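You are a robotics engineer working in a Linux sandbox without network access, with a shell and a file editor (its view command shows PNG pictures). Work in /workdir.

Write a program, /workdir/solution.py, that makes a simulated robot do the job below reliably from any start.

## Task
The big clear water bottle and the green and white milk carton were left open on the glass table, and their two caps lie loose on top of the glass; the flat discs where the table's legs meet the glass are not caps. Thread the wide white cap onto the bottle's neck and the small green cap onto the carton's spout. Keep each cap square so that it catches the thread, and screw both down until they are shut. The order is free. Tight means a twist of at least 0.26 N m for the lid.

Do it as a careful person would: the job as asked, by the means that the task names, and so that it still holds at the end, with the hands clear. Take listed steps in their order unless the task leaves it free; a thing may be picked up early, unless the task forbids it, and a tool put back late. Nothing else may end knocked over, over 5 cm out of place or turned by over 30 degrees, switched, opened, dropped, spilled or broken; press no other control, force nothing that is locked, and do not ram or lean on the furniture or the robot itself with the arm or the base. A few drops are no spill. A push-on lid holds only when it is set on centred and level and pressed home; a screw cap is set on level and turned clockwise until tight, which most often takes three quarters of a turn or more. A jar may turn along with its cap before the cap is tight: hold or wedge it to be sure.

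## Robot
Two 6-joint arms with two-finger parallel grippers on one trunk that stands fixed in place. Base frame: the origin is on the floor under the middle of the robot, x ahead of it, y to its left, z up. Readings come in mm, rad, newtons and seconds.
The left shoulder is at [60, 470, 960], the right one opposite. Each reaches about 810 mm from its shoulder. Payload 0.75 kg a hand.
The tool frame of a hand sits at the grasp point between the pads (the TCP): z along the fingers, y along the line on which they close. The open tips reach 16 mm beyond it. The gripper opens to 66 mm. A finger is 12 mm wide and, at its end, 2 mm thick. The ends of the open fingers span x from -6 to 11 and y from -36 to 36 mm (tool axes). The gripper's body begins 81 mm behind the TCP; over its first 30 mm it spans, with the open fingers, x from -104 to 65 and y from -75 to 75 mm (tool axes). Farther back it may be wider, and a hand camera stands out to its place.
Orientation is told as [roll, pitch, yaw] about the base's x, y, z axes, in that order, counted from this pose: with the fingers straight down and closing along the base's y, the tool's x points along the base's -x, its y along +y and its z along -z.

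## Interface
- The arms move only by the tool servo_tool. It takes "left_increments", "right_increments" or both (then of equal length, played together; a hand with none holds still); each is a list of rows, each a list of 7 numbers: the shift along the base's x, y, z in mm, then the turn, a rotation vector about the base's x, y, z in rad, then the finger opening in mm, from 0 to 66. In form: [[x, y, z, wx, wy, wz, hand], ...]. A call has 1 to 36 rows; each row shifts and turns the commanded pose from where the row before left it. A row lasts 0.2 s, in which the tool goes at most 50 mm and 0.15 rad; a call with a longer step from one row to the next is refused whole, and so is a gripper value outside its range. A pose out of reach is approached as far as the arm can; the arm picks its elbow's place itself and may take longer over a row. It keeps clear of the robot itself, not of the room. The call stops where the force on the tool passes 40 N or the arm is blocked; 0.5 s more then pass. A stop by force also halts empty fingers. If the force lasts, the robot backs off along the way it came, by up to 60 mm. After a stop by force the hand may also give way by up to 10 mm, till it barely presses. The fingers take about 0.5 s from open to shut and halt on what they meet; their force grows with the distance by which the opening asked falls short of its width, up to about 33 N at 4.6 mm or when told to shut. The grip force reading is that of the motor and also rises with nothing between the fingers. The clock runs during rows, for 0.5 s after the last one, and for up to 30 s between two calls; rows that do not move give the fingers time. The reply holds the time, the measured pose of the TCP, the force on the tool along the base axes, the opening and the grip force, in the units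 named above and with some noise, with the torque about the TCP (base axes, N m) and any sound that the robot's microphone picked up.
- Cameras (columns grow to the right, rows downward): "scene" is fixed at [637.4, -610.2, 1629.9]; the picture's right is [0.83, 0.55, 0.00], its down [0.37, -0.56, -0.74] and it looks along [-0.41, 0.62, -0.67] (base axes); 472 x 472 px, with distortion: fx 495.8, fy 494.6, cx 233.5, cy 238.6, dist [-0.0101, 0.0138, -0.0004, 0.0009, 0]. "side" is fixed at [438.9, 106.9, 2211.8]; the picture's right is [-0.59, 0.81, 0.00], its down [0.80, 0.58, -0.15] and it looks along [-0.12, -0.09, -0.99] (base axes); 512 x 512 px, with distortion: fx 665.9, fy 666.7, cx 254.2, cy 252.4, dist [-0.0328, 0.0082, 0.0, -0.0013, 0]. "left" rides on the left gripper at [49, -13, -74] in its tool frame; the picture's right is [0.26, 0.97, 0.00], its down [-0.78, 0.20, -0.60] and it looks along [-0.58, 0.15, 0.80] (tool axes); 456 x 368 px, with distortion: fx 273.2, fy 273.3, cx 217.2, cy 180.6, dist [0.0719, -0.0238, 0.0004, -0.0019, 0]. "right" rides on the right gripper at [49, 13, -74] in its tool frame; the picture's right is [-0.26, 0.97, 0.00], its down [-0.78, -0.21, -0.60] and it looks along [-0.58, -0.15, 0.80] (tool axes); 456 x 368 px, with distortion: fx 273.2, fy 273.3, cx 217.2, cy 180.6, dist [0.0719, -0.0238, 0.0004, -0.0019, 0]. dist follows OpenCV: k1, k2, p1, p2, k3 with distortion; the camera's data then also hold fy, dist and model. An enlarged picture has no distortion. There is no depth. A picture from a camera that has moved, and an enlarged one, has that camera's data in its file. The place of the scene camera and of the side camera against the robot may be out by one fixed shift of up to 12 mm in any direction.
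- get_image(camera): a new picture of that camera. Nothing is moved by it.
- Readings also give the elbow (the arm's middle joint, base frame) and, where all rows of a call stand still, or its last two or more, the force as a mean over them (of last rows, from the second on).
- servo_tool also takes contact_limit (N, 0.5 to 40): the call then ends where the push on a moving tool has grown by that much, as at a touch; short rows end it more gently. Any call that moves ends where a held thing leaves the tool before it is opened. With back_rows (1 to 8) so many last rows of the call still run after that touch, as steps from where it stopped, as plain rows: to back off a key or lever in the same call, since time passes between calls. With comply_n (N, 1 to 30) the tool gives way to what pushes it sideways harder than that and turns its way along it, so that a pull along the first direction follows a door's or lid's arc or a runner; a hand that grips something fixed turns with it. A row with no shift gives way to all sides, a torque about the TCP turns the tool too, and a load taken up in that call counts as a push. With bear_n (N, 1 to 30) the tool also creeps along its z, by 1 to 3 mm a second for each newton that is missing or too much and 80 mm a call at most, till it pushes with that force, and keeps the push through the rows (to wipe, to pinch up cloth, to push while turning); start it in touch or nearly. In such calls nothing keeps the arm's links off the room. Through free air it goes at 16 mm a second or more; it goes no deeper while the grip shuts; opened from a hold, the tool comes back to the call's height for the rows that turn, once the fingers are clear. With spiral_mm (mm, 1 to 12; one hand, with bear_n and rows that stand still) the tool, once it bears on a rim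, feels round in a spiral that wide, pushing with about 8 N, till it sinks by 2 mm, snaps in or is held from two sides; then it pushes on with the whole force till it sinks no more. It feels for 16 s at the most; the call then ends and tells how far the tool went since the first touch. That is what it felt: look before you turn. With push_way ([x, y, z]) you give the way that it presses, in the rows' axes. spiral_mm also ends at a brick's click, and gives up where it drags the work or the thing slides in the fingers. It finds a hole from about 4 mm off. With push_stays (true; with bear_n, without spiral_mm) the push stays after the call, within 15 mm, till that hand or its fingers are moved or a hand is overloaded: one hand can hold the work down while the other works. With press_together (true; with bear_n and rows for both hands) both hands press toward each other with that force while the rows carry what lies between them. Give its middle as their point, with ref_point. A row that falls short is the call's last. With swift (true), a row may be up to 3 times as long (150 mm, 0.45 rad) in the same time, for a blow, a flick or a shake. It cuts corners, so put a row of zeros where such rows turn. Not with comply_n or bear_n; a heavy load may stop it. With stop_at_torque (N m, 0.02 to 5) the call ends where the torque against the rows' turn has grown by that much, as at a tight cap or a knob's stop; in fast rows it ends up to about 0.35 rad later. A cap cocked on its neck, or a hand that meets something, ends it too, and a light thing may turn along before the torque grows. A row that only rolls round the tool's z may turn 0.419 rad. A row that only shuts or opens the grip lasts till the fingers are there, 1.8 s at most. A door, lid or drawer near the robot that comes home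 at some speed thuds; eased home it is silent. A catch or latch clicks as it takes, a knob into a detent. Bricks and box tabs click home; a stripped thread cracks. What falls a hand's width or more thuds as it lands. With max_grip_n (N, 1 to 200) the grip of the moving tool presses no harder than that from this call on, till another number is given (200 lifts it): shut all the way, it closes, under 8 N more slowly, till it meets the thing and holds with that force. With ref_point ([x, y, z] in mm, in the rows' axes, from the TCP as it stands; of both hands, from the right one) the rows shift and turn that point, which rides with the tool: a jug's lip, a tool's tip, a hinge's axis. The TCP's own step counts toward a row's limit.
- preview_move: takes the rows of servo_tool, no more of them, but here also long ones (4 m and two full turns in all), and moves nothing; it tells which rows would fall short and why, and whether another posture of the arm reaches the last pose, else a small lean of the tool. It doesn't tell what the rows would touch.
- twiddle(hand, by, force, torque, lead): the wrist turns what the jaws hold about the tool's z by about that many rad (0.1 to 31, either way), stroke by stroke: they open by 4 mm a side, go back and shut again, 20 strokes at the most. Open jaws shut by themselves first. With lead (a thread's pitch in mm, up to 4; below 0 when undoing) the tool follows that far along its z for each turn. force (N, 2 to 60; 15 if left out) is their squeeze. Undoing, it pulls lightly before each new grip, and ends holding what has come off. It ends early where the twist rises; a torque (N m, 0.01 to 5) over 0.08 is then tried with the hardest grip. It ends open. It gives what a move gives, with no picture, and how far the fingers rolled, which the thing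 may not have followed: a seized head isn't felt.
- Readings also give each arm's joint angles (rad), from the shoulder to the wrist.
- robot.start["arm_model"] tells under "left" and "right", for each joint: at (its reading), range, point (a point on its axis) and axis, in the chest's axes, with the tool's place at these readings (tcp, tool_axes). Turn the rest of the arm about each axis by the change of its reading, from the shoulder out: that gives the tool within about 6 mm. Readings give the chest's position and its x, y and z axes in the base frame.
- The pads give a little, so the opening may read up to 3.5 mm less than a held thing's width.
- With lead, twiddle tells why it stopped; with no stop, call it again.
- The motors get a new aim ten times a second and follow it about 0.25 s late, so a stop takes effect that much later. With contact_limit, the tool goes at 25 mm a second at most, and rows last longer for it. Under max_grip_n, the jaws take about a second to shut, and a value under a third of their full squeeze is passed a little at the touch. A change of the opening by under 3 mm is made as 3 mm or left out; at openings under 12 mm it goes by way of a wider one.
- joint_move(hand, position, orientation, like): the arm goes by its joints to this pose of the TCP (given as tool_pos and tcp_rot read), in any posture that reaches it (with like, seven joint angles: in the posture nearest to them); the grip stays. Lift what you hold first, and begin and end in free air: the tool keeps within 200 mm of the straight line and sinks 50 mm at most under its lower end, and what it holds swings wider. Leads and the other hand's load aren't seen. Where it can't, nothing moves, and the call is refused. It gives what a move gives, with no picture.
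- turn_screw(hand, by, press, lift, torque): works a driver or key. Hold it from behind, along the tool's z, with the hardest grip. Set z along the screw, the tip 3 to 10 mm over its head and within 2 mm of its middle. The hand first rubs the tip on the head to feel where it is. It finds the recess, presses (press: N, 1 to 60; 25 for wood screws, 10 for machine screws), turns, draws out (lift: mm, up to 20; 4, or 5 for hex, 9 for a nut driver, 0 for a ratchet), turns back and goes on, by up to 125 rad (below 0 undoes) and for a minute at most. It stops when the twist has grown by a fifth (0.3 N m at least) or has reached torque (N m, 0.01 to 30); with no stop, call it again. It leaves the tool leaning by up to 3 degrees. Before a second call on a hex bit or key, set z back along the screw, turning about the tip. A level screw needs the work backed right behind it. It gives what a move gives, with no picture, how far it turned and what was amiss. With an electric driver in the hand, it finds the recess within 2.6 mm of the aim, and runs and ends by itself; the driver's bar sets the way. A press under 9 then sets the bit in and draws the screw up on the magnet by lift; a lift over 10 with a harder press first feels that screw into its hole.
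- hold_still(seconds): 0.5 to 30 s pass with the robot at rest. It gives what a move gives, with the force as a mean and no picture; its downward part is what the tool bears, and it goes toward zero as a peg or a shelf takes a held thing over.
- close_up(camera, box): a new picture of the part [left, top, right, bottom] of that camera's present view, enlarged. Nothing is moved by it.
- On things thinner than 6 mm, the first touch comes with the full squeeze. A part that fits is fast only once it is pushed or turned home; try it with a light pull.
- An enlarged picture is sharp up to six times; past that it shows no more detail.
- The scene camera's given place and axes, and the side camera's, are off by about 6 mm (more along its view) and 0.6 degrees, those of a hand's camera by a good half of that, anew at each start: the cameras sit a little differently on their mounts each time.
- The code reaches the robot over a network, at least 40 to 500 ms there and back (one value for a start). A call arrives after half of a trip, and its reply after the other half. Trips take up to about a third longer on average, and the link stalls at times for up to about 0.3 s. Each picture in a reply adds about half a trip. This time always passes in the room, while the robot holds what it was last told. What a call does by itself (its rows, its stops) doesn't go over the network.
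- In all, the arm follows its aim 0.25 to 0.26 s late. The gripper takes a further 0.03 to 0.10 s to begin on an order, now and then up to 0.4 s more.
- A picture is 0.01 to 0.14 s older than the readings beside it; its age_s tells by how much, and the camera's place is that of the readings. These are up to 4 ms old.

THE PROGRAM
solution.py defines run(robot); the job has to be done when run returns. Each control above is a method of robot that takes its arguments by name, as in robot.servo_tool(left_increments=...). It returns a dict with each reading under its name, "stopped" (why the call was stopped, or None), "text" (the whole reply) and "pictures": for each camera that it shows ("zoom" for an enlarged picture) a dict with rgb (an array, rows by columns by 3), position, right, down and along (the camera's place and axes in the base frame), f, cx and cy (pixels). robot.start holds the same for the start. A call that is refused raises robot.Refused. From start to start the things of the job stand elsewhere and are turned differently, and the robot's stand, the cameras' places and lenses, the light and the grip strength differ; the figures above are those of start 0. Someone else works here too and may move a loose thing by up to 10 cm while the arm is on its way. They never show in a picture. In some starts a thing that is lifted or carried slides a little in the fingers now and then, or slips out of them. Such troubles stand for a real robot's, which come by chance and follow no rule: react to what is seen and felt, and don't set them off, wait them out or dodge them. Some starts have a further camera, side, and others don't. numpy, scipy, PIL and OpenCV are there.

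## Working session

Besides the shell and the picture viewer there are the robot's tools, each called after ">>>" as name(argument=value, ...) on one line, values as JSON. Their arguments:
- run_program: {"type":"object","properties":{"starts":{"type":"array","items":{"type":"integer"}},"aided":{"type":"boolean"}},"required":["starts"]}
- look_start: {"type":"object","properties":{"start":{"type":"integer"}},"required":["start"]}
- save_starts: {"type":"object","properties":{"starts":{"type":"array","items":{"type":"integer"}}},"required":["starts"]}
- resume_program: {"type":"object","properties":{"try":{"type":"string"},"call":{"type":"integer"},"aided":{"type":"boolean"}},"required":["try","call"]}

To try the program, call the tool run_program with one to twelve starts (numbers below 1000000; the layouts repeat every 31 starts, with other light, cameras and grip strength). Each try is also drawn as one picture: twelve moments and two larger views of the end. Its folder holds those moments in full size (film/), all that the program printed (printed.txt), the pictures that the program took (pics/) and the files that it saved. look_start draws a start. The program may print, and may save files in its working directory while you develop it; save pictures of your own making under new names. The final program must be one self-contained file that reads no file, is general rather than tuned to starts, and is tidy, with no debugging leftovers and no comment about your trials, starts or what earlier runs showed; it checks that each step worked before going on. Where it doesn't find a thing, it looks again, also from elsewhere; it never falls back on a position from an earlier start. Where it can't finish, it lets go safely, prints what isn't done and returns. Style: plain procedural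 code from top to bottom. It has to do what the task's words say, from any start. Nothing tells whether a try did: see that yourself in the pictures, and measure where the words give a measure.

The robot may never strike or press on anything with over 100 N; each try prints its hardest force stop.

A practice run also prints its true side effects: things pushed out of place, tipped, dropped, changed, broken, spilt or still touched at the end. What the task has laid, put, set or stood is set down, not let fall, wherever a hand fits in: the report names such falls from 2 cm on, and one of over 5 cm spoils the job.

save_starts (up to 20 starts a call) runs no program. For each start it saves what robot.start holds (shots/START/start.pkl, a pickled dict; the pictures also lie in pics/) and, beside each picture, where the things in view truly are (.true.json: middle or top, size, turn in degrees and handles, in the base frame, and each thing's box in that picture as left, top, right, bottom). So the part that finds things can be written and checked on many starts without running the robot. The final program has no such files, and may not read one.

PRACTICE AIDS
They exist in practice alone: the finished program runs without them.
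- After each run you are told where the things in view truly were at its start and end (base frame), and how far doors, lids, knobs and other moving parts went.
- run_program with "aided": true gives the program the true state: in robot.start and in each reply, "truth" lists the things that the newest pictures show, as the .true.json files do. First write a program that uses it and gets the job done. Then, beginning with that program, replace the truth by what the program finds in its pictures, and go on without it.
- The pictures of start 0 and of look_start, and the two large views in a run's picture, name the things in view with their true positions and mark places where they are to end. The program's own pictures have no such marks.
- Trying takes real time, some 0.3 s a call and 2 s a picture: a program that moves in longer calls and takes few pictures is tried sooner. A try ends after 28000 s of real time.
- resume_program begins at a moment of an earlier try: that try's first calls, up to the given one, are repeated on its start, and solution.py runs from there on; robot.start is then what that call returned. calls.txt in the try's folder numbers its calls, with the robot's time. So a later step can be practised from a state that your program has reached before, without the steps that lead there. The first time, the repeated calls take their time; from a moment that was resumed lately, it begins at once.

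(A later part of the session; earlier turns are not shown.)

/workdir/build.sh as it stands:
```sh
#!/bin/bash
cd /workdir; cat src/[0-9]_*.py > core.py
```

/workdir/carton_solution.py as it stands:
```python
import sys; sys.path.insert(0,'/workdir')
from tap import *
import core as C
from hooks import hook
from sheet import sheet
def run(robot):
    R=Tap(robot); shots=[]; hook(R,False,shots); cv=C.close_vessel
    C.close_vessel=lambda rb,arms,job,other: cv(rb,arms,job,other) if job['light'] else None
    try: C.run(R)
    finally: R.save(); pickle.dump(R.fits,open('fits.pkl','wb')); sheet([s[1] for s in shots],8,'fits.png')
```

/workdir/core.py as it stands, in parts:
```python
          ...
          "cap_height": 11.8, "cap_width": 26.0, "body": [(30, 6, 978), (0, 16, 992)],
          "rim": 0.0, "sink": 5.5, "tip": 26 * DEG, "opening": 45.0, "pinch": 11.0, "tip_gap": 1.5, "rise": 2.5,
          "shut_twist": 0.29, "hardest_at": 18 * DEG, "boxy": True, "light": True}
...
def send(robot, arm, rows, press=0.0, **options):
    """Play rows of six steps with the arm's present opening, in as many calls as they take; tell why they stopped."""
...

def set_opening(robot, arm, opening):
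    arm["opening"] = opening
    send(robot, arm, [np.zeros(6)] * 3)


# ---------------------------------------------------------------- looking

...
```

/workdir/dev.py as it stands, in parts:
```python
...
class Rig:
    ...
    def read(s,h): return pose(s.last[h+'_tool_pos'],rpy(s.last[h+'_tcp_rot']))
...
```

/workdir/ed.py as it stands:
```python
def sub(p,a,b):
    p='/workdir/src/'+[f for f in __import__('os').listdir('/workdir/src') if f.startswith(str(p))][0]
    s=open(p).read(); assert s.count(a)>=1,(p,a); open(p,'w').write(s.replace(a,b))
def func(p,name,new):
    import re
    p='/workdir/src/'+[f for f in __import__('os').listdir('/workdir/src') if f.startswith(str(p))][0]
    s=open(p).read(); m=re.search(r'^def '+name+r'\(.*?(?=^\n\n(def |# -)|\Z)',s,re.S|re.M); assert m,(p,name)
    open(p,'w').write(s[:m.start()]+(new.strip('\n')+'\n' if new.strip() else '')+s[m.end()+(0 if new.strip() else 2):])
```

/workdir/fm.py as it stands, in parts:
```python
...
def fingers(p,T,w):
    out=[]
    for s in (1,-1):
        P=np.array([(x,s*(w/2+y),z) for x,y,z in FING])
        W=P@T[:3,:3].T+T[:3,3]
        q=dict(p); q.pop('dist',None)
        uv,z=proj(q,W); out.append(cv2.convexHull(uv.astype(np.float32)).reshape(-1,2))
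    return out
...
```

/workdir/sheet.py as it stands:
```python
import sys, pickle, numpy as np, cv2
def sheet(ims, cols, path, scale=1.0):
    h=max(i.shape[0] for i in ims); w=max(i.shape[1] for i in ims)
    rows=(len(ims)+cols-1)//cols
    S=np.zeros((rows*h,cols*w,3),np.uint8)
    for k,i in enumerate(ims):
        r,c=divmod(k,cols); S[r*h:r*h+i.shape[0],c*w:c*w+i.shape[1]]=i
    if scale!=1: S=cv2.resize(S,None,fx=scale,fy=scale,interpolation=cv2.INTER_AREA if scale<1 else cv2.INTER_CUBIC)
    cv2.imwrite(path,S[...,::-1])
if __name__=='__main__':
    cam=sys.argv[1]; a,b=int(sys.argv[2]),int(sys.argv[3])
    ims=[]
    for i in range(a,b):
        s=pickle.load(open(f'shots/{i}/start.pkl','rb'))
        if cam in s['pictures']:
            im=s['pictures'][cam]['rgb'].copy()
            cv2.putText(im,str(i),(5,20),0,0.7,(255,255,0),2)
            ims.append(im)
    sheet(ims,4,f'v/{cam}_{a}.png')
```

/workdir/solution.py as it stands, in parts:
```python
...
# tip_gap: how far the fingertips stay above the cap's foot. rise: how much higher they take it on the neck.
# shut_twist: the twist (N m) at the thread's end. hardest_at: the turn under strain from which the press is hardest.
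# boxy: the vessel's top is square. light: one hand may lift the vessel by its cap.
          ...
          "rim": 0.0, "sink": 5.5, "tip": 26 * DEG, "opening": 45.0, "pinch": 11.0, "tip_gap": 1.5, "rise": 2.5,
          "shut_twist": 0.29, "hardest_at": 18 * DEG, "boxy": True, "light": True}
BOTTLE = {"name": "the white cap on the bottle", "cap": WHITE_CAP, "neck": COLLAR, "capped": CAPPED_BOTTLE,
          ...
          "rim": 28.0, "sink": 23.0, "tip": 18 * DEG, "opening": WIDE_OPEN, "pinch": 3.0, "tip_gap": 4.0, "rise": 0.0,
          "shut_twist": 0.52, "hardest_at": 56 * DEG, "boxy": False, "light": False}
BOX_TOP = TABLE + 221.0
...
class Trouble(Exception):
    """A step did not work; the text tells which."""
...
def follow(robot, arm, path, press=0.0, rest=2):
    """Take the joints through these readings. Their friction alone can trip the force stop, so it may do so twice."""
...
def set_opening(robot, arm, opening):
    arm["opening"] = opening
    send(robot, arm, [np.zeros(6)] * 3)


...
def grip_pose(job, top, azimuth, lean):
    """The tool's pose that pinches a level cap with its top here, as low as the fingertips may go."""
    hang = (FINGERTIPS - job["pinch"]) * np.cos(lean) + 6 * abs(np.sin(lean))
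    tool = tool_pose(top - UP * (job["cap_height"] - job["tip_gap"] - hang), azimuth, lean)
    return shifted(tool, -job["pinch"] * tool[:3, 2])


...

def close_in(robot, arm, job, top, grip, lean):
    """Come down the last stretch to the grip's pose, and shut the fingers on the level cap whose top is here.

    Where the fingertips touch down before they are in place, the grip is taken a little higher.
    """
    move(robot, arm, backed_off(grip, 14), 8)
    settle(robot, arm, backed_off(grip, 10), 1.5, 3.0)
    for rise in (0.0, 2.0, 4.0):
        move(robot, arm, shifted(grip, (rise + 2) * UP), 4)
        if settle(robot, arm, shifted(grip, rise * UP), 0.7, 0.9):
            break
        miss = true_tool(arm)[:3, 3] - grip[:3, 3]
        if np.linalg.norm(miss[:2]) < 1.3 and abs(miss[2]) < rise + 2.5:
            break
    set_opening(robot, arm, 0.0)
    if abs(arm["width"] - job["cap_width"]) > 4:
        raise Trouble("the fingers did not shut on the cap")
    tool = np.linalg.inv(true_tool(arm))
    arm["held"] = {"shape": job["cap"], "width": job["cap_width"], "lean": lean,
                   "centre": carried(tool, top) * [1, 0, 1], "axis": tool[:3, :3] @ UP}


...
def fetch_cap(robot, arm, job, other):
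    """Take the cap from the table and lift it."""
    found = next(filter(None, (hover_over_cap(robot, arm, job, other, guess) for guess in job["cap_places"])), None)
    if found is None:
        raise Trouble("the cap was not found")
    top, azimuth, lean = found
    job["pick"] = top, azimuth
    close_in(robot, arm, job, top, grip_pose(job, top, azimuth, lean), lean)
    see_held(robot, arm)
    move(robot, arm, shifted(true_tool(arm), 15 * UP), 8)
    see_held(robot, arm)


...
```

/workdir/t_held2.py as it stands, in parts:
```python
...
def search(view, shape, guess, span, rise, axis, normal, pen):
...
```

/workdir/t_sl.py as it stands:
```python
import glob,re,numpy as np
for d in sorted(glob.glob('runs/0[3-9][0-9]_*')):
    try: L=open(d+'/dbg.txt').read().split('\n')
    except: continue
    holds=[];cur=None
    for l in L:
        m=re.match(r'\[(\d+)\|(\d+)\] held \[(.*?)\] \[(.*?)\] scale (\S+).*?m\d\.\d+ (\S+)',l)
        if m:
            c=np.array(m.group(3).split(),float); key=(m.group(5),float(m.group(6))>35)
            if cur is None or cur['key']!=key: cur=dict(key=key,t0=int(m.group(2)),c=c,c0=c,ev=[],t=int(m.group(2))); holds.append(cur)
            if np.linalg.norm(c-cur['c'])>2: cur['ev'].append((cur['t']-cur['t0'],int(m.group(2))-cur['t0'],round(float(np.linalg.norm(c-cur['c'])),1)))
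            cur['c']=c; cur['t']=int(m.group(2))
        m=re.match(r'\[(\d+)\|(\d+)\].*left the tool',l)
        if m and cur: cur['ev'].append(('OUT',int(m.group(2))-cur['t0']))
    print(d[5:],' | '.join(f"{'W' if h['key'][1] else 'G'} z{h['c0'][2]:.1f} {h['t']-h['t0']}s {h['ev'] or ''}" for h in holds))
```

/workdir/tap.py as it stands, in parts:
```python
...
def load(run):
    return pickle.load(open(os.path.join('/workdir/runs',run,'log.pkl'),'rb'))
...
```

```bash
cd /workdir && python - <<'EOF'
from ed import *
sub(7,'''def close_in(robot, arm, job, top, grip, lean):
    """Come down the last stretch to the grip's pose, and shut the fingers on the level cap whose top is here.

    Where the fingertips touch down before they are in place, the grip is taken a little higher.
    """''','''def close_in(robot, arm, job, top, grip, lean, touch=0.0):
    """Come down the last stretch to the grip's pose, and shut the fingers on the level cap whose top is here.

    Where the fingertips touch down before they are in place, the grip is taken a little higher.
    With a touch (N) they finally sink onto the glass, to have a low cap by its whole height.
    """''')
sub(7,'''    set_opening(robot, arm, 0.0)
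    if abs(arm["width"] - job["cap_width"]) > 4:
        raise Trouble("the fingers did not shut''','''    if touch:
        follow(robot, arm, [arm["angles"]], touch)
    set_opening(robot, arm, 0.0)
    if abs(arm["width"] - job["cap_width"]) > 4:
        raise Trouble("the fingers did not shut''')
sub(7,'''    close_in(robot, arm, job, top, grip_pose(job, top, azimuth, lean), lean)
    see_held''','''    close_in(robot, arm, job, top, grip_pose(job, top, azimuth, lean), lean, job["touch"])
    see_held''')
sub(0,'''"shut_twist": 0.29, "hardest_at"''','''"touch": 4.0, "shut_twist": 0.29, "hardest_at"''')
sub(0,'''"shut_twist": 0.52, "hardest_at"''','''"touch": 0.0, "shut_twist": 0.52, "hardest_at"''')
sub(0,'''# shut_twist: the twist''','''# touch: the force (N) with which the fingertips rest on the glass when they take the loose cap.
# shut_twist: the twist''')
EOF
./build.sh; cp carton_solution.py solution.py
```

```text
(no output)
```

>>> run_program(starts=[2671,94,105,3982,110,4203], aided=true)

```text
start 2671: the program ran to its end; ended at 191 s after 122 calls; force stops 0; side effects: none; picture: runs/057_start2671/film.png
truly, at the start (base frame, mm): big water bottle middle [480.0, 0.0, 894.0], turned -90.0 degrees; milk carton middle [331.0, 195.0, 866.0], turned 5.0 degrees; lid middle [360.0, -130.0, 764.0], turned -90.0 degrees; lid middle [340.0, 100.0, 755.0], turned -90.0 degrees
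truly, at the end (base frame, mm): big water bottle middle [480.0, 0.0, 894.0], turned -90.0 degrees; milk carton middle [332.0, 197.0, 866.0], turned 3.0 degrees; lid middle [332.0, 197.0, 981.0], turned -124.0 degrees
Done: the green cap on the carton is shut, with a twist of 0.42 N m.
Done: the white cap on the bottle is shut, with a twist of 0.00 N m.

start 94: the program ran to its end; ended at 220 s after 146 calls; force stops 0; side effects: none; picture: runs/057_start94/film.png
truly, at the start (base frame, mm): big water bottle middle [430.0, -50.0, 894.0], turned -90.0 degrees; milk carton middle [480.0, 134.0, 866.0], turned 97.0 degrees; lid middle [310.0, -180.0, 764.0], turned -90.0 degrees; lid middle [290.0, 50.0, 755.0], turned -90.0 degrees
truly, at the end (base frame, mm): big water bottle middle [430.0, -50.0, 894.0], turned -90.0 degrees; milk carton middle [462.0, 156.0, 866.0], turned 96.0 degrees; lid middle [462.0, 156.0, 981.0], turned 105.0 degrees
Done: the green cap on the carton is shut, with a twist of 0.36 N m.
Done: the white cap on the bottle is shut, with a twist of 0.00 N m.

start 105: the program ran to its end; ended at 174 s after 125 calls; force stops 0; side effects: none; picture: runs/057_start105/film.png
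truly, at the start (base frame, mm): big water bottle middle [430.0, 50.0, 894.0], turned -90.0 degrees; milk carton middle [525.0, 255.0, 866.0], turned 171.0 degrees; lid middle [290.0, 150.0, 755.0], turned -90.0 degrees
truly, at the end (base frame, mm): big water bottle middle [430.0, 50.0, 894.0], turned -90.0 degrees; milk carton middle [505.0, 268.0, 866.0], turned 169.0 degrees; lid middle [505.0, 268.0, 981.0], turned 116.0 degrees
Done: the green cap on the carton is shut, with a twist of 0.34 N m.
Done: the white cap on the bottle is shut, with a twist of 0.00 N m.

start 3982: the program ran to its end; ended at 213 s after 117 calls; force stops 0; side effects: none; picture: runs/057_start3982/film.png
truly, at the start (base frame, mm): big water bottle middle [430.0, 0.0, 894.0], turned -90.0 degrees; milk carton middle [303.0, 242.0, 866.0], turned -179.0 degrees; lid middle [290.0, 100.0, 755.0], turned -90.0 degrees
truly, at the end (base frame, mm): big water bottle middle [430.0, 0.0, 894.0], turned -90.0 degrees; milk carton middle [300.0, 242.0, 866.0], turned -180.0 degrees; lid middle [300.0, 242.0, 981.0], turned -144.0 degrees
Done: the green cap on the carton is shut, with a twist of 0.39 N m.
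Done: the white cap on the bottle is shut, with a twist of 0.00 N m.

start 110: the program ran to its end; ended at 190 s after 132 calls; force stops 0; side effects: none; picture: runs/057_start110/film.png
truly, at the start (base frame, mm): big water bottle middle [430.0, 0.0, 894.0], turned -90.0 degrees; milk carton middle [474.0, 165.0, 866.0], turned -162.0 degrees; lid middle [310.0, -130.0, 764.0], turned -90.0 degrees; lid middle [290.0, 100.0, 755.0], turned -90.0 degrees
truly, at the end (base frame, mm): big water bottle middle [430.0, 0.0, 894.0], turned -90.0 degrees; milk carton middle [454.0, 188.0, 866.0], turned -164.0 degrees; lid middle [454.0, 188.0, 981.0], turned 108.0 degrees
Done: the green cap on the carton is shut, with a twist of 0.35 N m.
Done: the white cap on the bottle is shut, with a twist of 0.00 N m.

start 4203: the program ran to its end; ended at 186 s after 115 calls; force stops 0; side effects: none; picture: runs/057_start4203/film.png
truly, at the start (base frame, mm): big water bottle middle [448.0, 51.0, 894.0], turned 85.0 degrees; milk carton middle [387.0, 217.0, 866.0], turned -148.0 degrees; lid middle [310.0, -180.0, 764.0], turned -90.0 degrees; lid middle [290.0, 50.0, 755.0], turned -90.0 degrees
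truly, at the end (base frame, mm): big water bottle middle [448.0, 51.0, 894.0], turned 85.0 degrees; milk carton middle [392.0, 214.0, 866.0], turned -150.0 degrees; lid middle [392.0, 214.0, 981.0], turned -109.0 degrees
Done: the green cap on the carton is shut, with a twist of 0.43 N m.
Done: the white cap on the bottle is shut, with a twist of 0.00 N m.
```

```bash
cd /workdir; python t_sl.py | tail -6; python t_hook.py 057; cat > t_td.py <<'EOF'
import sys,glob,re; from tap import *
for d in sorted(glob.glob('runs/'+sys.argv[1]+'_*')):
    L=load(d[5:]); n=int(re.search(r'\[(\d+)\|\d+\] held',open(d+'/dbg.txt').read()).group(1))
    print(d)
    for i in range(n-3,n+2):
        m,k,r=L[i]
        if m=='servo_tool':
            g=[t for t in r.get('truth',[]) if t['name']=='lid' and max(t['size'])<38]
            print('  ',i,np.round(r['left_tool_pos'],1),np.round(r['left_force'],1),r['left_width'],[(t['centre'],t['tilt']) for t in g])
EOF
python t_td.py 057
```

```text
057_start105 G z6.8 9s 
057_start110 G z8.2 8s 
057_start2671 G z4.8 13s [(2, 13, 2.6)]
057_start3982 G z5.1 14s 
057_start4203 G z5.6 13s 
057_start94 G z9.7 9s 
057_start105 gc ok    | bel out 9.3 side 2.0 h 4.1  true out 8 side 2 h 4.7 drag 0 t0 | bel out 2.5 side 2.0 h 2.9  true out 1 side 2 h 3.7 drag 1 t0
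057_start110 gc ok    | bel out 9.9 side -1.6 h 3.3  true out 8 side -0 h 2.7 drag 0 t0 | bel out 1.0 side -1.6 h -1.8  true out -1 side -1 h -2.3 drag 2 t1
057_start2671 gc ok    | bel out 10.5 side 0.7 h 7.1  true out 8 side -0 h 6.7 drag 0 t0 | bel out 2.5 side 0.7 h -1.6  true out 0 side 0 h -2.3 drag 1 t1
057_start3982 gc ok    | bel out 8.8 side 0.9 h 4.0  true out 5 side 1 h 5.7 drag 0 t0 | bel out 2.3 side 0.9 h -1.9  true out -1 side 0 h -0.3 drag 2 t1
057_start4203 gc ok    | bel out 7.9 side 1.0 h 5.1  true out 5 side 0 h 6.7 drag 0 t0 | bel out 2.6 side 1.0 h -0.6  true out 0 side 0 h 0.7 drag 1 t1
057_start94 gc ok    | bel out 8.6 side 2.0 h 1.4  true out 8 side 4 h 1.7 drag 0 t0 | bel out 2.4 side 2.0 h 1.3  true out 2 side 4 h 1.7 drag 0 t0
runs/057_start105
   33 [291.4 155.7 767.9] [-8.1  6.2  2.9] 44.9 [([290.0, 150.0, 755.0], 0)]
   34 [291.6 156.4 767.3] [-2.6  4.  14.3] 45.1 [([290.0, 150.0, 755.0], 0)]
   35 [293.3 156.1 767. ] [-0.8  1.8 14.3] 26.0 [([292.0, 149.0, 756.0], 0)]
   37 [295.1 154.9 786.6] [ -1.6   1.6 -10.3] 26.0 [([294.0, 148.0, 776.0], 1)]
runs/057_start110
   50 [293.4 107.2 766.4] [ 0.3 -1.8  3.4] 44.8 [([290.0, 100.0, 755.0], 0)]
   51 [293.2 107.8 765.9] [ 0.   1.2 16.5] 44.5 [([290.0, 100.0, 755.0], 0)]
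   52 [294.2 107.9 765.6] [-1.1  2.2 14.8] 25.8 [([291.0, 100.0, 756.0], 0)]
   54 [297.4 105.2 787.8] [-0.5  1.3 -9.8] 25.8 [([295.0, 97.0, 779.0], 1)]
runs/057_start2671
   35 [341.8  94.8 772.5] [0.6 0.3 3.3] 45.1 [([340.0, 100.0, 755.0], 0)]
   36 [341.2  95.4 769.4] [ 0.1 -1.7  8.7] 44.9 [([340.0, 100.0, 755.0], 0)]
   37 [341.3  95.2 769.4] [-2.7  6.2  8.6] 26.2 [([340.0, 100.0, 756.0], 0)]
   39 [340.6  93.1 787.4] [ 3.5 -6.9 -8.6] 26.2 [([339.0, 98.0, 774.0], 1)]
runs/057_start3982
   36 [292.2 100.5 764.3] [ 2.3 -2.7  2.6] 44.7 [([290.0, 100.0, 755.0], 0)]
   37 [291.8  99.8 764.3] [ 1.8 -3.4  9.8] 45.0 [([290.0, 100.0, 755.0], 0)]
   38 [291.9  99.5 764.3] [ 1.6 -2.1  9.3] 26.1 [([291.0, 100.0, 756.0], 1)]
   40 [294.3  94.1 784.2] [ -0.6   2.1 -10.2] 26.1 [([294.0, 95.0, 776.0], 1)]
runs/057_start4203
   39 [291.   50.8 764.8] [-5.8 11.7  2.3] 45.1 [([290.0, 50.0, 755.0], 0)]
   40 [291.1  50.9 764.7] [-0.7  2.9 13.3] 45.1 [([290.0, 50.0, 755.0], 0)]
   41 [292.4  49.9 764.5] [ 2.9 -5.3 11.4] 26.3 [([292.0, 49.0, 756.0], 0)]
   43 [292.3  48.1 783.6] [-1.1  4.5 -9.1] 26.3 [([292.0, 47.0, 775.0], 0)]
runs/057_start94
   56 [291.1  51.9 763.9] [-4.9  6.4  4.1] 45.0 [([290.0, 50.0, 755.0], 0)]
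   57 [291.2  52.2 763.4] [-1.6  3.6 11.9] 44.8 [([290.0, 50.0, 755.0], 0)]
   58 [293.3  52.2 763.4] [ 0.1  2.3 10.2] 26.0 [([293.0, 49.0, 756.0], 0)]
   60 [292.7  52.2 780.4] [ 2.8 -4.5 -9.7] 26.0 [([292.0, 50.0, 773.0], 0)]
```

```bash
cd /workdir && cp core.py core58.py; cp core.py solution.py; python -c "
print([ (31*(200+k*13)+l) for k,l in enumerate([20,22,23,24,25,26,28,30,1,12,15,17])])"
```

```text
[6220, 6625, 7029, 7433, 7837, 8241, 8646, 9051, 9425, 9839, 10245, 10650]
```

>>> run_program(starts=[6220,6625,7029,7433,7837,8241,8646,9051,9425,9839,10245,10650])

```text
start 6220: the program ran to its end; ended at 375 s after 272 calls; force stops 0; side effects: none; picture: runs/058_start6220/film.png
truly, at the start (base frame, mm): big water bottle middle [430.0, 50.0, 894.0], turned -90.0 degrees; milk carton middle [494.0, 248.0, 866.0], turned -39.0 degrees; lid middle [310.0, -80.0, 764.0], turned -90.0 degrees; lid middle [290.0, 150.0, 755.0], turned -90.0 degrees
truly, at the end (base frame, mm): big water bottle middle [430.0, 47.0, 894.0], turned -92.0 degrees; milk carton middle [498.0, 235.0, 866.0], turned -41.0 degrees; lid middle [498.0, 235.0, 981.0], turned -128.0 degrees
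Done: the green cap on the carton is shut, with a twist of 0.40 N m.
Done: the white cap on the bottle is shut, with a twist of 0.58 N m.

start 6625: the program ran to its end; ended at 471 s after 290 calls; force stops 0; side effects: none; picture: runs/058_start6625/film.png
truly, at the start (base frame, mm): big water bottle middle [430.0, 0.0, 894.0], turned -90.0 degrees; milk carton middle [358.0, 242.0, 866.0], turned -118.0 degrees; lid middle [290.0, 100.0, 755.0], turned -90.0 degrees
truly, at the end (base frame, mm): big water bottle middle [425.0, 10.0, 894.0], turned -90.0 degrees; milk carton middle [360.0, 240.0, 866.0], turned -121.0 degrees; lid middle [360.0, 240.0, 981.0], turned -144.0 degrees
Done: the green cap on the carton is shut, with a twist of 0.45 N m.
Done: the white cap on the bottle is shut, with a twist of 0.58 N m.

start 7029: the program ran to its end; ended at 376 s after 233 calls; force stops 0; side effects: none; picture: runs/058_start7029/film.png
truly, at the start (base frame, mm): big water bottle middle [430.0, 0.0, 894.0], turned -90.0 degrees; milk carton middle [437.0, 160.0, 866.0], turned -141.0 degrees; lid middle [290.0, 100.0, 755.0], turned -90.0 degrees
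truly, at the end (base frame, mm): big water bottle middle [431.0, 1.0, 894.0], turned -89.0 degrees; milk carton middle [429.0, 167.0, 866.0], turned -142.0 degrees; lid middle [429.0, 167.0, 981.0], turned 56.0 degrees
Done: the green cap on the carton is shut, with a twist of 0.36 N m.
Done: the white cap on the bottle is shut, with a twist of 0.54 N m.

start 7433: the program ran to its end; ended at 423 s after 228 calls; force stops 0; side effects: none; picture: runs/058_start7433/film.png
truly, at the start (base frame, mm): big water bottle middle [430.0, 0.0, 894.0], turned -90.0 degrees; milk carton middle [329.0, 243.0, 866.0], turned -156.0 degrees; lid middle [290.0, 100.0, 755.0], turned -90.0 degrees
truly, at the end (base frame, mm): big water bottle middle [433.0, 6.0, 894.0], turned -90.0 degrees; milk carton middle [326.0, 240.0, 866.0], turned -158.0 degrees; lid middle [326.0, 240.0, 981.0], turned -123.0 degrees
Done: the green cap on the carton is shut, with a twist of 0.34 N m.
Done: the white cap on the bottle is shut, with a twist of 0.65 N m.

start 7837: the program ran to its end; ended at 354 s after 237 calls; force stops 0; side effects: none; picture: runs/058_start7837/film.png
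truly, at the start (base frame, mm): big water bottle middle [430.0, 0.0, 894.0], turned -90.0 degrees; milk carton middle [322.0, 238.0, 866.0], turned 45.0 degrees; lid middle [310.0, -130.0, 764.0], turned -90.0 degrees; lid middle [290.0, 100.0, 755.0], turned -90.0 degrees
truly, at the end (base frame, mm): big water bottle middle [435.0, -2.0, 894.0], turned -92.0 degrees; milk carton middle [319.0, 234.0, 866.0], turned 43.0 degrees; lid middle [319.0, 234.0, 981.0], turned 83.0 degrees
Done: the green cap on the carton is shut, with a twist of 0.27 N m.
Done: the white cap on the bottle is shut, with a twist of 0.57 N m.

start 8241: the program ran to its end; ended at 347 s after 243 calls; force stops 0; side effects: none; picture: runs/058_start8241/film.png
truly, at the start (base frame, mm): big water bottle middle [430.0, 0.0, 894.0], turned -90.0 degrees; milk carton middle [372.0, 165.0, 866.0], turned 76.0 degrees; lid middle [290.0, 100.0, 755.0], turned -90.0 degrees
truly, at the end (base frame, mm): big water bottle middle [436.0, 7.0, 894.0], turned -94.0 degrees; milk carton middle [376.0, 161.0, 866.0], turned 76.0 degrees; lid middle [376.0, 161.0, 981.0], turned 36.0 degrees
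Done: the green cap on the carton is shut, with a twist of 0.39 N m.
Done: the white cap on the bottle is shut, with a twist of 0.72 N m.

start 8646: the program ran to its end; ended at 446 s after 256 calls; force stops 0; side effects: none; picture: runs/058_start8646/film.png
truly, at the start (base frame, mm): big water bottle middle [430.0, 0.0, 894.0], turned -90.0 degrees; milk carton middle [418.0, 193.0, 866.0], turned 111.0 degrees; lid middle [290.0, 100.0, 755.0], turned -90.0 degrees
truly, at the end (base frame, mm): big water bottle middle [428.0, 7.0, 894.0], turned -94.0 degrees; milk carton middle [425.0, 190.0, 866.0], turned 109.0 degrees; lid middle [425.0, 190.0, 981.0], turned 35.0 degrees
Done: the green cap on the carton is shut, with a twist of 0.39 N m.
Done: the white cap on the bottle is shut, with a twist of 0.44 N m.

start 9051: the program ran to its end; ended at 461 s after 247 calls; force stops 0; side effects: none; picture: runs/058_start9051/film.png
truly, at the start (base frame, mm): big water bottle middle [430.0, -50.0, 894.0], turned -90.0 degrees; milk carton middle [409.0, 188.0, 866.0], turned -47.0 degrees; lid middle [310.0, -180.0, 764.0], turned -90.0 degrees; lid middle [290.0, 50.0, 755.0], turned -90.0 degrees
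truly, at the end (base frame, mm): big water bottle middle [431.0, -49.0, 894.0], turned -81.0 degrees; milk carton middle [414.0, 185.0, 866.0], turned -48.0 degrees; lid middle [414.0, 185.0, 981.0], turned -135.0 degrees
Done: the green cap on the carton is shut, with a twist of 0.31 N m.
Done: the white cap on the bottle is shut, with a twist of 0.53 N m.

start 9425: the program ran to its end; ended at 472 s after 308 calls; force stops 2, the hardest at 40 N; side effects: none; picture: runs/058_start9425/film.png
truly, at the start (base frame, mm): big water bottle middle [430.0, -50.0, 894.0], turned -90.0 degrees; milk carton middle [480.0, 134.0, 866.0], turned 98.0 degrees; lid middle [310.0, -180.0, 764.0], turned -90.0 degrees; lid middle [290.0, 50.0, 755.0], turned -90.0 degrees
truly, at the end (base frame, mm): big water bottle middle [430.0, -52.0, 894.0], turned -89.0 degrees; milk carton middle [457.0, 155.0, 866.0], turned 97.0 degrees; lid middle [457.0, 155.0, 981.0], turned 113.0 degrees
Attempt 1 at the green cap on the carton failed: the fingers did not shut on the cap
Done: the green cap on the carton is shut, with a twist of 0.37 N m.
Done: the white cap on the bottle is shut, with a twist of 0.65 N m.

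start 9839: the program ran to its end; ended at 447 s after 232 calls; force stops 1, the hardest at 40 N; side effects: none; picture: runs/058_start9839/film.png
truly, at the start (base frame, mm): big water bottle middle [430.0, 50.0, 894.0], turned -90.0 degrees; milk carton middle [525.0, 255.0, 866.0], turned 171.0 degrees; lid middle [290.0, 150.0, 755.0], turned -90.0 degrees
truly, at the end (base frame, mm): big water bottle middle [431.0, 50.0, 894.0], turned -90.0 degrees; milk carton middle [498.0, 268.0, 866.0], turned 170.0 degrees; lid middle [498.0, 268.0, 981.0], turned 119.0 degrees
Done: the green cap on the carton is shut, with a twist of 0.43 N m.
Done: the white cap on the bottle is shut, with a twist of 0.61 N m.

start 10245: the program ran to its end; ended at 450 s after 270 calls; force stops 0; side effects: none; picture: runs/058_start10245/film.png
truly, at the start (base frame, mm): big water bottle middle [430.0, 0.0, 894.0], turned -90.0 degrees; milk carton middle [510.0, 250.0, 866.0], turned -143.0 degrees; lid middle [290.0, 100.0, 755.0], turned -90.0 degrees
truly, at the end (base frame, mm): big water bottle middle [428.0, 6.0, 894.0], turned -103.0 degrees; milk carton middle [493.0, 256.0, 866.0], turned -145.0 degrees; lid middle [493.0, 256.0, 981.0], turned 69.0 degrees
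Done: the green cap on the carton is shut, with a twist of 0.36 N m.
Done: the white cap on the bottle is shut, with a twist of 0.47 N m.

start 10650: the program ran to its end; ended at 395 s after 227 calls; force stops 0; side effects: none; picture: runs/058_start10650/film.png
truly, at the start (base frame, mm): big water bottle middle [430.0, 0.0, 894.0], turned -90.0 degrees; milk carton middle [474.0, 165.0, 866.0], turned -162.0 degrees; lid middle [290.0, 100.0, 755.0], turned -90.0 degrees
truly, at the end (base frame, mm): big water bottle middle [432.0, 7.0, 894.0], turned -90.0 degrees; milk carton middle [456.0, 183.0, 866.0], turned -164.0 degrees; lid middle [456.0, 183.0, 981.0], turned 104.0 degrees
Done: the green cap on the carton is shut, with a twist of 0.35 N m.
Done: the white cap on the bottle is shut, with a twist of 0.57 N m.
```

```bash
cd /workdir; for r in 058_start7837 056_start2234 056_start2889 058_start9051; do python - $r <<'EOF'
import sys,re
L=[l.split() for l in open(f'runs/{sys.argv[1]}/calls.txt')]
s=''.join({'servo_tool':'s','close_up':'c','get_image':'g'}[l[-1]] for l in L)
m=re.search(r'scscs+cc(s+)c',s); print(sys.argv[1],s[:150],m.end(1)-1,len(m.group(1)))
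EOF
done
cat > peek_solution.py <<'EOF'
def run(robot):
    for r in (robot.start, robot.get_image(camera="left")):
        print([(t['name'],t['centre'],t['yaw'],t['tilt']) for t in r.get('truth',[])])
EOF
cp peek_solution.py solution.py
```

```text
058_start7837 ssgsgssgsgcsgcsgcsgcsgccsgcsgcssssssssssssscscsccsssssssssscscsccscssssscssssssssssscscscscscsssscsssssssssscscscscscsscscscsscssccssgsgssgsgcsgcsgcsg 58 10
056_start2234 sgsgssgsgcsgcsgcsgcsgccsgcsgcssssscscssccssssssssssscscsccscssssscssssssssscscscscscsssscsssssssssscscscscscscscsscssccsgcsgcsgcsgcsgcsgsgcsgcssssssss 51 11
056_start2889 sgsgssgsgcsgcsgcsgcsgccsgcsgcsssssssssscscssccssssssssssssscscsccscssssscssssssssssscscscscscsssscssssssssssssscscscscscscscscscscsscscsscscssccsgcsgc 58 13
058_start9051 ssgsgssgsgcsgcsgcsgcsgccsgcsgcsssssssscscssccsssssscscsccscssssscsssssssssssscscscscscsssscsssssssscscscscsscscsscssccssgsgssgsgcsgcsgcsgcsgcsgsgcsgcs 50 6
```

>>> resume_program(try="058_start7837", call=58, aided=true)

```text
start 7837: the program ran to its end; ended at 95 s after 1 calls; force stops 0; side effects: milk/cap is still touched; picture: runs/059_start7837/film.png
truly, at the start (base frame, mm): big water bottle middle [430.0, 0.0, 894.0], turned -90.0 degrees; milk carton middle [322.0, 238.0, 866.0], turned 45.0 degrees; lid middle [310.0, -130.0, 764.0], turned -90.0 degrees; lid middle [290.0, 100.0, 755.0], turned -90.0 degrees
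truly, at the end (base frame, mm): big water bottle middle [430.0, 0.0, 894.0], turned -90.0 degrees; milk carton middle [322.0, 238.0, 867.0], turned 45.0 degrees; lid middle [322.0, 238.0, 984.0], turned -5.0 degrees; lid middle [310.0, -130.0, 764.0], turned -90.0 degrees
[('big water bottle', [430.0, 0.0, 894.0], -90.0, 0), ('milk carton', [322.0, 238.0, 867.0], 45.0, 0), ('lid', [322.0, 238.0, 984.0], -5.0, 0), ('lid', [310.0, -130.0, 764.0], -90.0, 0)]
[('big water bottle', [430.0, 0.0, 894.0], -90.0, 0), ('milk carton', [322.0, 238.0, 867.0], 45.0, 0), ('lid', [322.0, 238.0, 984.0], -5.0, 0), ('lid', [310.0, -130.0, 764.0], -90.0, 0)]
```

>>> resume_program(try="056_start2234", call=51, aided=true)

```text
start 2234: the program ran to its end; ended at 96 s after 1 calls; force stops 0; side effects: milk/cap is still touched; picture: runs/060_start2234/film.png
truly, at the start (base frame, mm): big water bottle middle [430.0, 50.0, 894.0], turned -90.0 degrees; milk carton middle [383.0, 202.0, 866.0], turned 17.0 degrees; lid middle [290.0, 150.0, 755.0], turned -90.0 degrees
truly, at the end (base frame, mm): big water bottle middle [430.0, 50.0, 894.0], turned -90.0 degrees; milk carton middle [384.0, 200.0, 867.0], turned 17.0 degrees; lid middle [384.0, 198.0, 984.0], turned 147.0 degrees; lid middle [310.0, -80.0, 764.0], turned -90.0 degrees
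[('big water bottle', [430.0, 50.0, 894.0], -90.0, 0), ('milk carton', [384.0, 200.0, 867.0], 17.0, 1), ('lid', [385.0, 198.0, 984.0], 147.0, 1), ('lid', [310.0, -80.0, 764.0], -90.0, 0)]
[('big water bottle', [430.0, 50.0, 894.0], -90.0, 0), ('milk carton', [384.0, 200.0, 867.0], 17.0, 1), ('lid', [385.0, 198.0, 984.0], 147.0, 1), ('lid', [310.0, -80.0, 764.0], -90.0, 0)]
```

>>> resume_program(try="056_start2889", call=58, aided=true)

```text
start 2889: the program ran to its end; ended at 102 s after 1 calls; force stops 0; side effects: milk/cap is still touched; picture: runs/061_start2889/film.png
truly, at the start (base frame, mm): big water bottle middle [462.0, 80.0, 894.0], turned -178.0 degrees; milk carton middle [436.0, 249.0, 866.0], turned 18.0 degrees; lid middle [290.0, 100.0, 755.0], turned -90.0 degrees
truly, at the end (base frame, mm): big water bottle middle [462.0, 80.0, 894.0], turned -178.0 degrees; milk carton middle [437.0, 249.0, 867.0], turned 18.0 degrees; lid middle [437.0, 248.0, 984.0], turned 108.0 degrees
[('big water bottle', [462.0, 80.0, 894.0], -178.0, 0), ('milk carton', [437.0, 248.0, 867.0], 18.0, 0), ('lid', [437.0, 248.0, 984.0], 109.0, 0)]
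[('big water bottle', [462.0, 80.0, 894.0], -178.0, 0), ('milk carton', [437.0, 248.0, 867.0], 18.0, 0), ('lid', [437.0, 248.0, 984.0], 108.0, 0)]
```

>>> resume_program(try="058_start9051", call=50, aided=true)

```text
start 9051: the program ran to its end; ended at 107 s after 1 calls; force stops 0; side effects: milk/cap is still touched; picture: runs/062_start9051/film.png
truly, at the start (base frame, mm): big water bottle middle [430.0, -50.0, 894.0], turned -90.0 degrees; milk carton middle [409.0, 188.0, 866.0], turned -47.0 degrees; lid middle [310.0, -180.0, 764.0], turned -90.0 degrees; lid middle [290.0, 50.0, 755.0], turned -90.0 degrees
truly, at the end (base frame, mm): big water bottle middle [430.0, -50.0, 894.0], turned -90.0 degrees; milk carton middle [410.0, 187.0, 867.0], turned -47.0 degrees; lid middle [412.0, 185.0, 984.0], turned 135.0 degrees; lid middle [310.0, -180.0, 764.0], turned -90.0 degrees
[('big water bottle', [430.0, -50.0, 894.0], -90.0, 0), ('milk carton', [410.0, 187.0, 867.0], -47.0, 1), ('lid', [411.0, 185.0, 984.0], 136.0, 1), ('lid', [310.0, -180.0, 764.0], -90.0, 0)]
[('big water bottle', [430.0, -50.0, 894.0], -90.0, 0), ('milk carton', [410.0, 187.0, 867.0], -47.0, 1), ('lid', [411.0, 185.0, 984.0], 136.0, 1), ('lid', [310.0, -180.0, 764.0], -90.0, 0)]
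```

```bash
cd /workdir; sed -n 22,75p runs/058_start9425/calls.txt | tr '\n' ';'; ls runs/058_start9425/pics | grep png | sed -n 12,30p | tr '\n' ' '; cp carton_solution.py solution.py
```

```text
22 47.6 s get_image;23 47.7 s close_up;24 47.9 s close_up;25 52.6 s servo_tool;26 52.6 s get_image;27 55.5 s servo_tool;28 55.6 s get_image;29 55.7 s close_up;30 57.7 s servo_tool;31 58.6 s servo_tool;32 59.6 s servo_tool;33 61.2 s servo_tool;34 62.2 s servo_tool;35 63.2 s servo_tool;36 64.2 s servo_tool;37 65.1 s servo_tool;38 66.1 s servo_tool;39 67.1 s servo_tool;40 68.1 s servo_tool;41 69.1 s servo_tool;42 70.3 s servo_tool;43 71.4 s servo_tool;44 72.4 s servo_tool;45 73.3 s servo_tool;46 74.7 s servo_tool;47 75.5 s servo_tool;48 76.8 s servo_tool;49 78.4 s servo_tool;50 86.2 s servo_tool;51 87.7 s servo_tool;52 89.1 s servo_tool;53 89.1 s get_image;54 91.4 s servo_tool;55 91.5 s get_image;56 99.4 s servo_tool;57 101.2 s servo_tool;58 101.3 s get_image;59 104.3 s servo_tool;60 104.4 s get_image;61 112.3 s servo_tool;62 115.0 s servo_tool;63 115.1 s get_image;64 127.3 s servo_tool;65 130.1 s servo_tool;66 130.1 s get_image;67 130.3 s close_up;68 135.1 s servo_tool;69 135.2 s get_image;70 135.4 s close_up;71 141.7 s servo_tool;72 141.8 s get_image;73 141.9 s close_up;74 147.2 s servo_tool;75 147.3 s get_image;021_left.png 022_zoom.png 025_left.png 026_zoom.png 028_left.png 029_zoom.png 030_zoom.png 033_left.png 035_left.png 036_zoom.png 065_left.png 068_left.png 072_left.png 074_left.png 078_left.png 082_left.png 083_zoom.png 086_left.png 087_zoom.png 
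```

>>> run_program(starts=[9425], aided=true)

```text
start 9425: the program ran to its end; ended at 193 s after 144 calls; force stops 0; side effects: none; picture: runs/063_start9425/film.png
truly, at the start (base frame, mm): big water bottle middle [430.0, -50.0, 894.0], turned -90.0 degrees; milk carton middle [480.0, 134.0, 866.0], turned 98.0 degrees; lid middle [310.0, -180.0, 764.0], turned -90.0 degrees; lid middle [290.0, 50.0, 755.0], turned -90.0 degrees
truly, at the end (base frame, mm): big water bottle middle [430.0, -50.0, 894.0], turned -90.0 degrees; milk carton middle [463.0, 154.0, 866.0], turned 96.0 degrees; lid middle [463.0, 154.0, 981.0], turned 104.0 degrees
Done: the green cap on the carton is shut, with a twist of 0.38 N m.
Done: the white cap on the bottle is shut, with a twist of 0.00 N m.
```

```bash
cd /workdir && python - <<'EOF'
import cv2,numpy as np
ims=[cv2.imread(f'runs/058_start9425/pics/{n}.png') for n in ('033_left','035_left','036_zoom')]
cv2.imwrite('t.png',np.hstack(ims))
EOF
sed -n 9,22p runs/063_start9425/dbg.txt | cut -c1-200; cp peek_solution.py solution.py
```

```text
[23|47] neck [473.78 127.97 982.94] err [-0.1 -0.3 -0.1 -1.4  1.2 -4.7 -0.2  0.  -0.1] [-0.1  3.9  2.7]
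[24|47] plan left 9.0 250 20
[26|52] measure 761 NO
[29|54] measure 761 ok [284.8  47.3 757. ] [-3.2  3.3 -4.3] m0.79 s1.00
[40|67] settle False 8 [ 1.58 -1.62  2.11] [-0.78 -0.46  1.92]
[47|74] held [-0.6  0.7  8.7] [-0.34  0.   -0.94] scale 1.007 fit [0.1 0.5 0.4] [-0.1 -0.4] m0.79 26.1 33.0
[49|75] held [-0.6  0.7  8.7] [-0.34  0.   -0.94] scale 1.007 fit [0.1 0.5 0.4] [-1.1  0.7] m0.77 26.1 32.6
[49|75] FETCH_CAP  [473.8 128.  982.9] tw 0.00 rel 0 turned 0 along 0 gc[290, 49, 778] y-89 t0 carton[480, 134, 866] y98 t0
[51|82] held [-0.6  0.7  8.7] [-0.34  0.   -0.94] scale 1.007 fit [-0.1 -0.1  0.2] [2.1 0.5] m0.76 26.1 32.7
[52|82] measure 983 ok [473.7 129.1 984.4] [-0.   1.1  1.5] m0.80 s1.00
[56|88]   move [-9.3 -0.2  9.3] gc[472, 132, 993] y18 t25 carton[480, 134, 866] y98 t0
[60|93]   move [-3.1  1.2  4.7] gc[478, 134, 988] y18 t25 carton[480, 134, 867] y98 t0
[61|95] SEATED rel 0 turned 0 along 0 gc[481, 133, 984] y16 t0 carton[481, 133, 867] y98 t0
[63|97]   step 27/27 press 6 [477.9 129.5 990.1] [ 14. -14.  11.] e1.07 tw -0.04 strain 0 rel 27 turned 28 along -1 gc[482, 135, 984] y-11 t1 carton[481, 134, 867] y98 t1Traceback (most recent call last):
  File "<stdin>", line 3, in <module>
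    return _nx.concatenate(arrs, 1, dtype=dtype, casting=casting)
           ~~~~~~~~~~~~~~~^^^^^^^^^^^^^^^^^^^^^^^^^^^^^^^^^^^^^^^
ValueError: all the input array dimensions except for the concatenation axis must match exactly, but along dimension 0, the array at index 0 has size 368 and the array at index 2 has size 373
```

View /workdir/t.png

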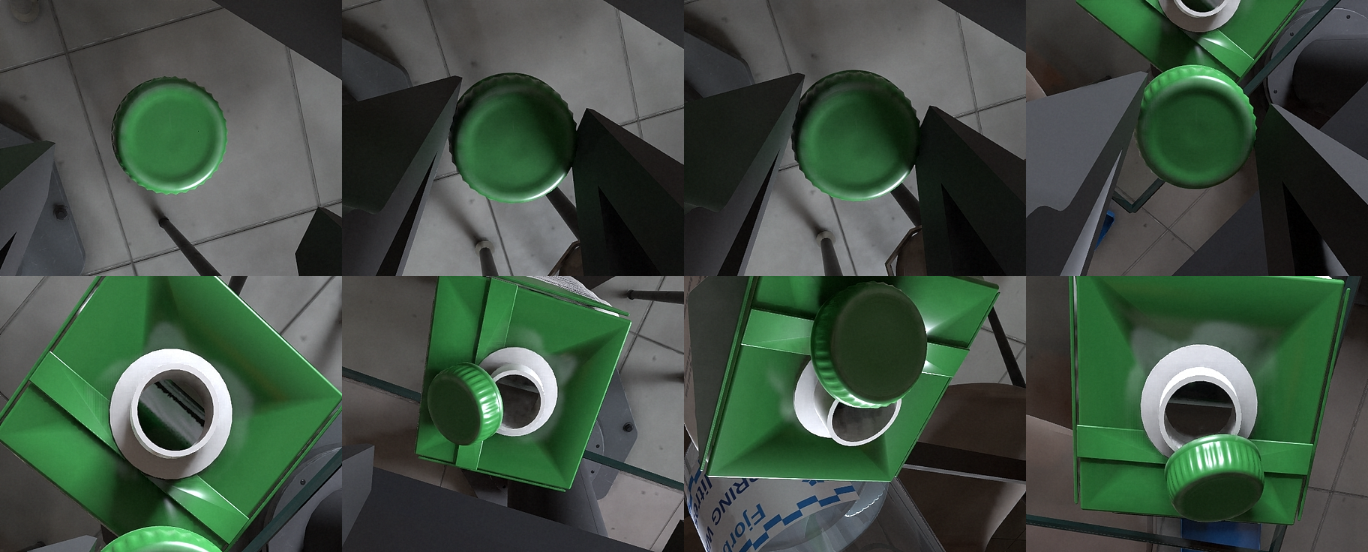

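```bash
cd /workdir && cat > peek_solution.py <<'EOF'
def run(robot):
    print(robot.start["text"])
    r=robot.get_image(camera="left")
    print([(t['name'],t['centre'],t['yaw'],t['tilt']) for t in r.get('truth',[])])
EOF
cp peek_solution.py solution.py
```

```text
(no output)
```

>>> resume_program(try="058_start9425", call=46, aided=true)

```text
start 9425: the program ran to its end; ended at 75 s after 1 calls; force stops 0; side effects: dining table is still touched; picture: runs/064_start9425/film.png
truly, at the start (base frame, mm): big water bottle middle [430.0, -50.0, 894.0], turned -90.0 degrees; milk carton middle [480.0, 134.0, 866.0], turned 98.0 degrees; lid middle [310.0, -180.0, 764.0], turned -90.0 degrees; lid middle [290.0, 50.0, 755.0], turned -90.0 degrees
truly, at the end (base frame, mm): big water bottle middle [430.0, -50.0, 894.0], turned -90.0 degrees; milk carton middle [480.0, 134.0, 866.0], turned 98.0 degrees; lid middle [290.0, 50.0, 755.0], turned -90.0 degrees; lid middle [310.0, -180.0, 764.0], turned -90.0 degrees
time_s: 74.7
left_tool_pos: [291.3, 52.1, 763.2]
left_tcp_rot: [0.056, -0.319, -2.177]
left_force: [-4.1, 6.9, 14.6]
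left_mean force: [-4.32, 7.82, 13.14]
left_moment: [0.25, 0.21, -0.06]
left_width: 45.0
left_grasp_force: 0.0
left_joint angles: [0.949, 0.649, 0.0, 1.698, 0.452, 0.681, -1.557]
left_elbow: [193.0, 284.0, 1163.0]
right_tool_pos: [291.9, -471.5, 1167.0]
right_tcp_rot: [0.002, -0.028, -0.002]
right_force: [1.6, -0.4, 0.3]
right_mean force: [1.88, -0.2, 0.49]
right_moment: [-0.03, -0.02, -0.02]
right_width: 66.0
right_grasp_force: 0.1
right_joint angles: [-0.009, -0.374, 0.0, 1.585, 0.003, 1.904, -0.007]
right_elbow: [6.0, -470.0, 1261.0]
left joints allow a turn about the tool's z of: [1.396, -4.538]
chest position: [-0.2, 0.1, 960.0]
chest axes: [[1.0, 0.0, 0.0001], [0.0, 1.0, 0.0], [-0.0001, 0.0, 1.0]]
[('big water bottle', [430.0, -50.0, 894.0], -90.0, 0), ('milk carton', [480.0, 134.0, 866.0], 98.0, 0), ('lid', [290.0, 50.0, 755.0], -90.0, 0), ('lid', [310.0, -180.0, 764.0], -90.0, 0)]
```

>>> resume_program(try="058_start9425", call=47, aided=true)

```text
start 9425: the program ran to its end; ended at 76 s after 1 calls; force stops 1, the hardest at 40 N; side effects: none; picture: runs/065_start9425/film.png
truly, at the start (base frame, mm): big water bottle middle [430.0, -50.0, 894.0], turned -90.0 degrees; milk carton middle [480.0, 134.0, 866.0], turned 98.0 degrees; lid middle [310.0, -180.0, 764.0], turned -90.0 degrees; lid middle [290.0, 50.0, 755.0], turned -90.0 degrees
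truly, at the end (base frame, mm): big water bottle middle [430.0, -50.0, 894.0], turned -90.0 degrees; milk carton middle [480.0, 134.0, 866.0], turned 98.0 degrees; lid middle [289.0, 51.0, 755.0], turned -90.0 degrees; lid middle [310.0, -180.0, 764.0], turned -90.0 degrees
time_s: 75.5
left_tool_pos: [289.3, 52.3, 763.2]
left_tcp_rot: [0.047, -0.323, -2.175]
left_force: [0.4, -2.2, 1.6]
left_mean force: [-4.83, 7.64, 14.49]
left_moment: [0.24, 0.23, -0.12]
left_width: 36.6
left_grasp_force: 0.0
left_joint angles: [0.951, 0.649, 0.0, 1.698, 0.457, 0.689, -1.559]
left_elbow: [193.0, 284.0, 1163.0]
right_tool_pos: [291.9, -471.5, 1167.0]
right_tcp_rot: [0.002, -0.028, -0.002]
right_force: [0.8, 0.1, 2.1]
right_mean force: [2.08, -0.46, 0.42]
right_moment: [-0.03, 0.34, -0.04]
right_width: 66.0
right_grasp_force: 0.1
right_joint angles: [-0.009, -0.374, 0.0, 1.585, 0.003, 1.904, -0.007]
right_elbow: [6.0, -470.0, 1261.0]
left joints allow a turn about the tool's z of: [1.396, -4.538]
chest position: [-0.1, 0.1, 960.0]
chest axes: [[1.0, 0.0, 0.0], [0.0, 1.0, 0.0], [0.0, 0.0, 1.0]]
stops so far: 1, the hardest at 40 N
stopped in row 1 (left hand): the force on the tool passed its limit at 40 N (the readings are from after the stop); the commanded pose is now the measured one
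[('big water bottle', [430.0, -50.0, 894.0], -90.0, 0), ('milk carton', [480.0, 134.0, 866.0], 98.0, 0), ('lid', [289.0, 51.0, 755.0], -90.0, 0), ('lid', [310.0, -180.0, 764.0], -90.0, 0)]
```

```bash
cd /workdir && python - <<'EOF'
from ed import *
func(4,'set_opening','''def set_opening(robot, arm, opening):
    """Open or shut the fingers. A stop by force halts them, so they then get the order once more."""
    arm["opening"] = opening
    if send(robot, arm, [np.zeros(6)] * 3):
        send(robot, arm, [np.zeros(6)] * 3)
''')
sub(0,'"tip_gap": 1.5, "rise": 2.5','"tip_gap": 3.0, "rise": 1.0')
sub(0,'"touch": 4.0','"touch": 3.5')
EOF
./build.sh; grep -n -A10 "^def set_opening" core.py; cp carton_solution.py solution.py
```

```text
664:def set_opening(robot, arm, opening):
665-    """Open or shut the fingers. A stop by force halts them, so they then get the order once more."""
666-    arm["opening"] = opening
667-    if send(robot, arm, [np.zeros(6)] * 3):
668-        send(robot, arm, [np.zeros(6)] * 3)
669-
670-
671-# ---------------------------------------------------------------- looking
672-
673-def look(robot, arm):
674-    """A new picture of the hand's camera, whose straight edges are kept for the calibration."""
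```

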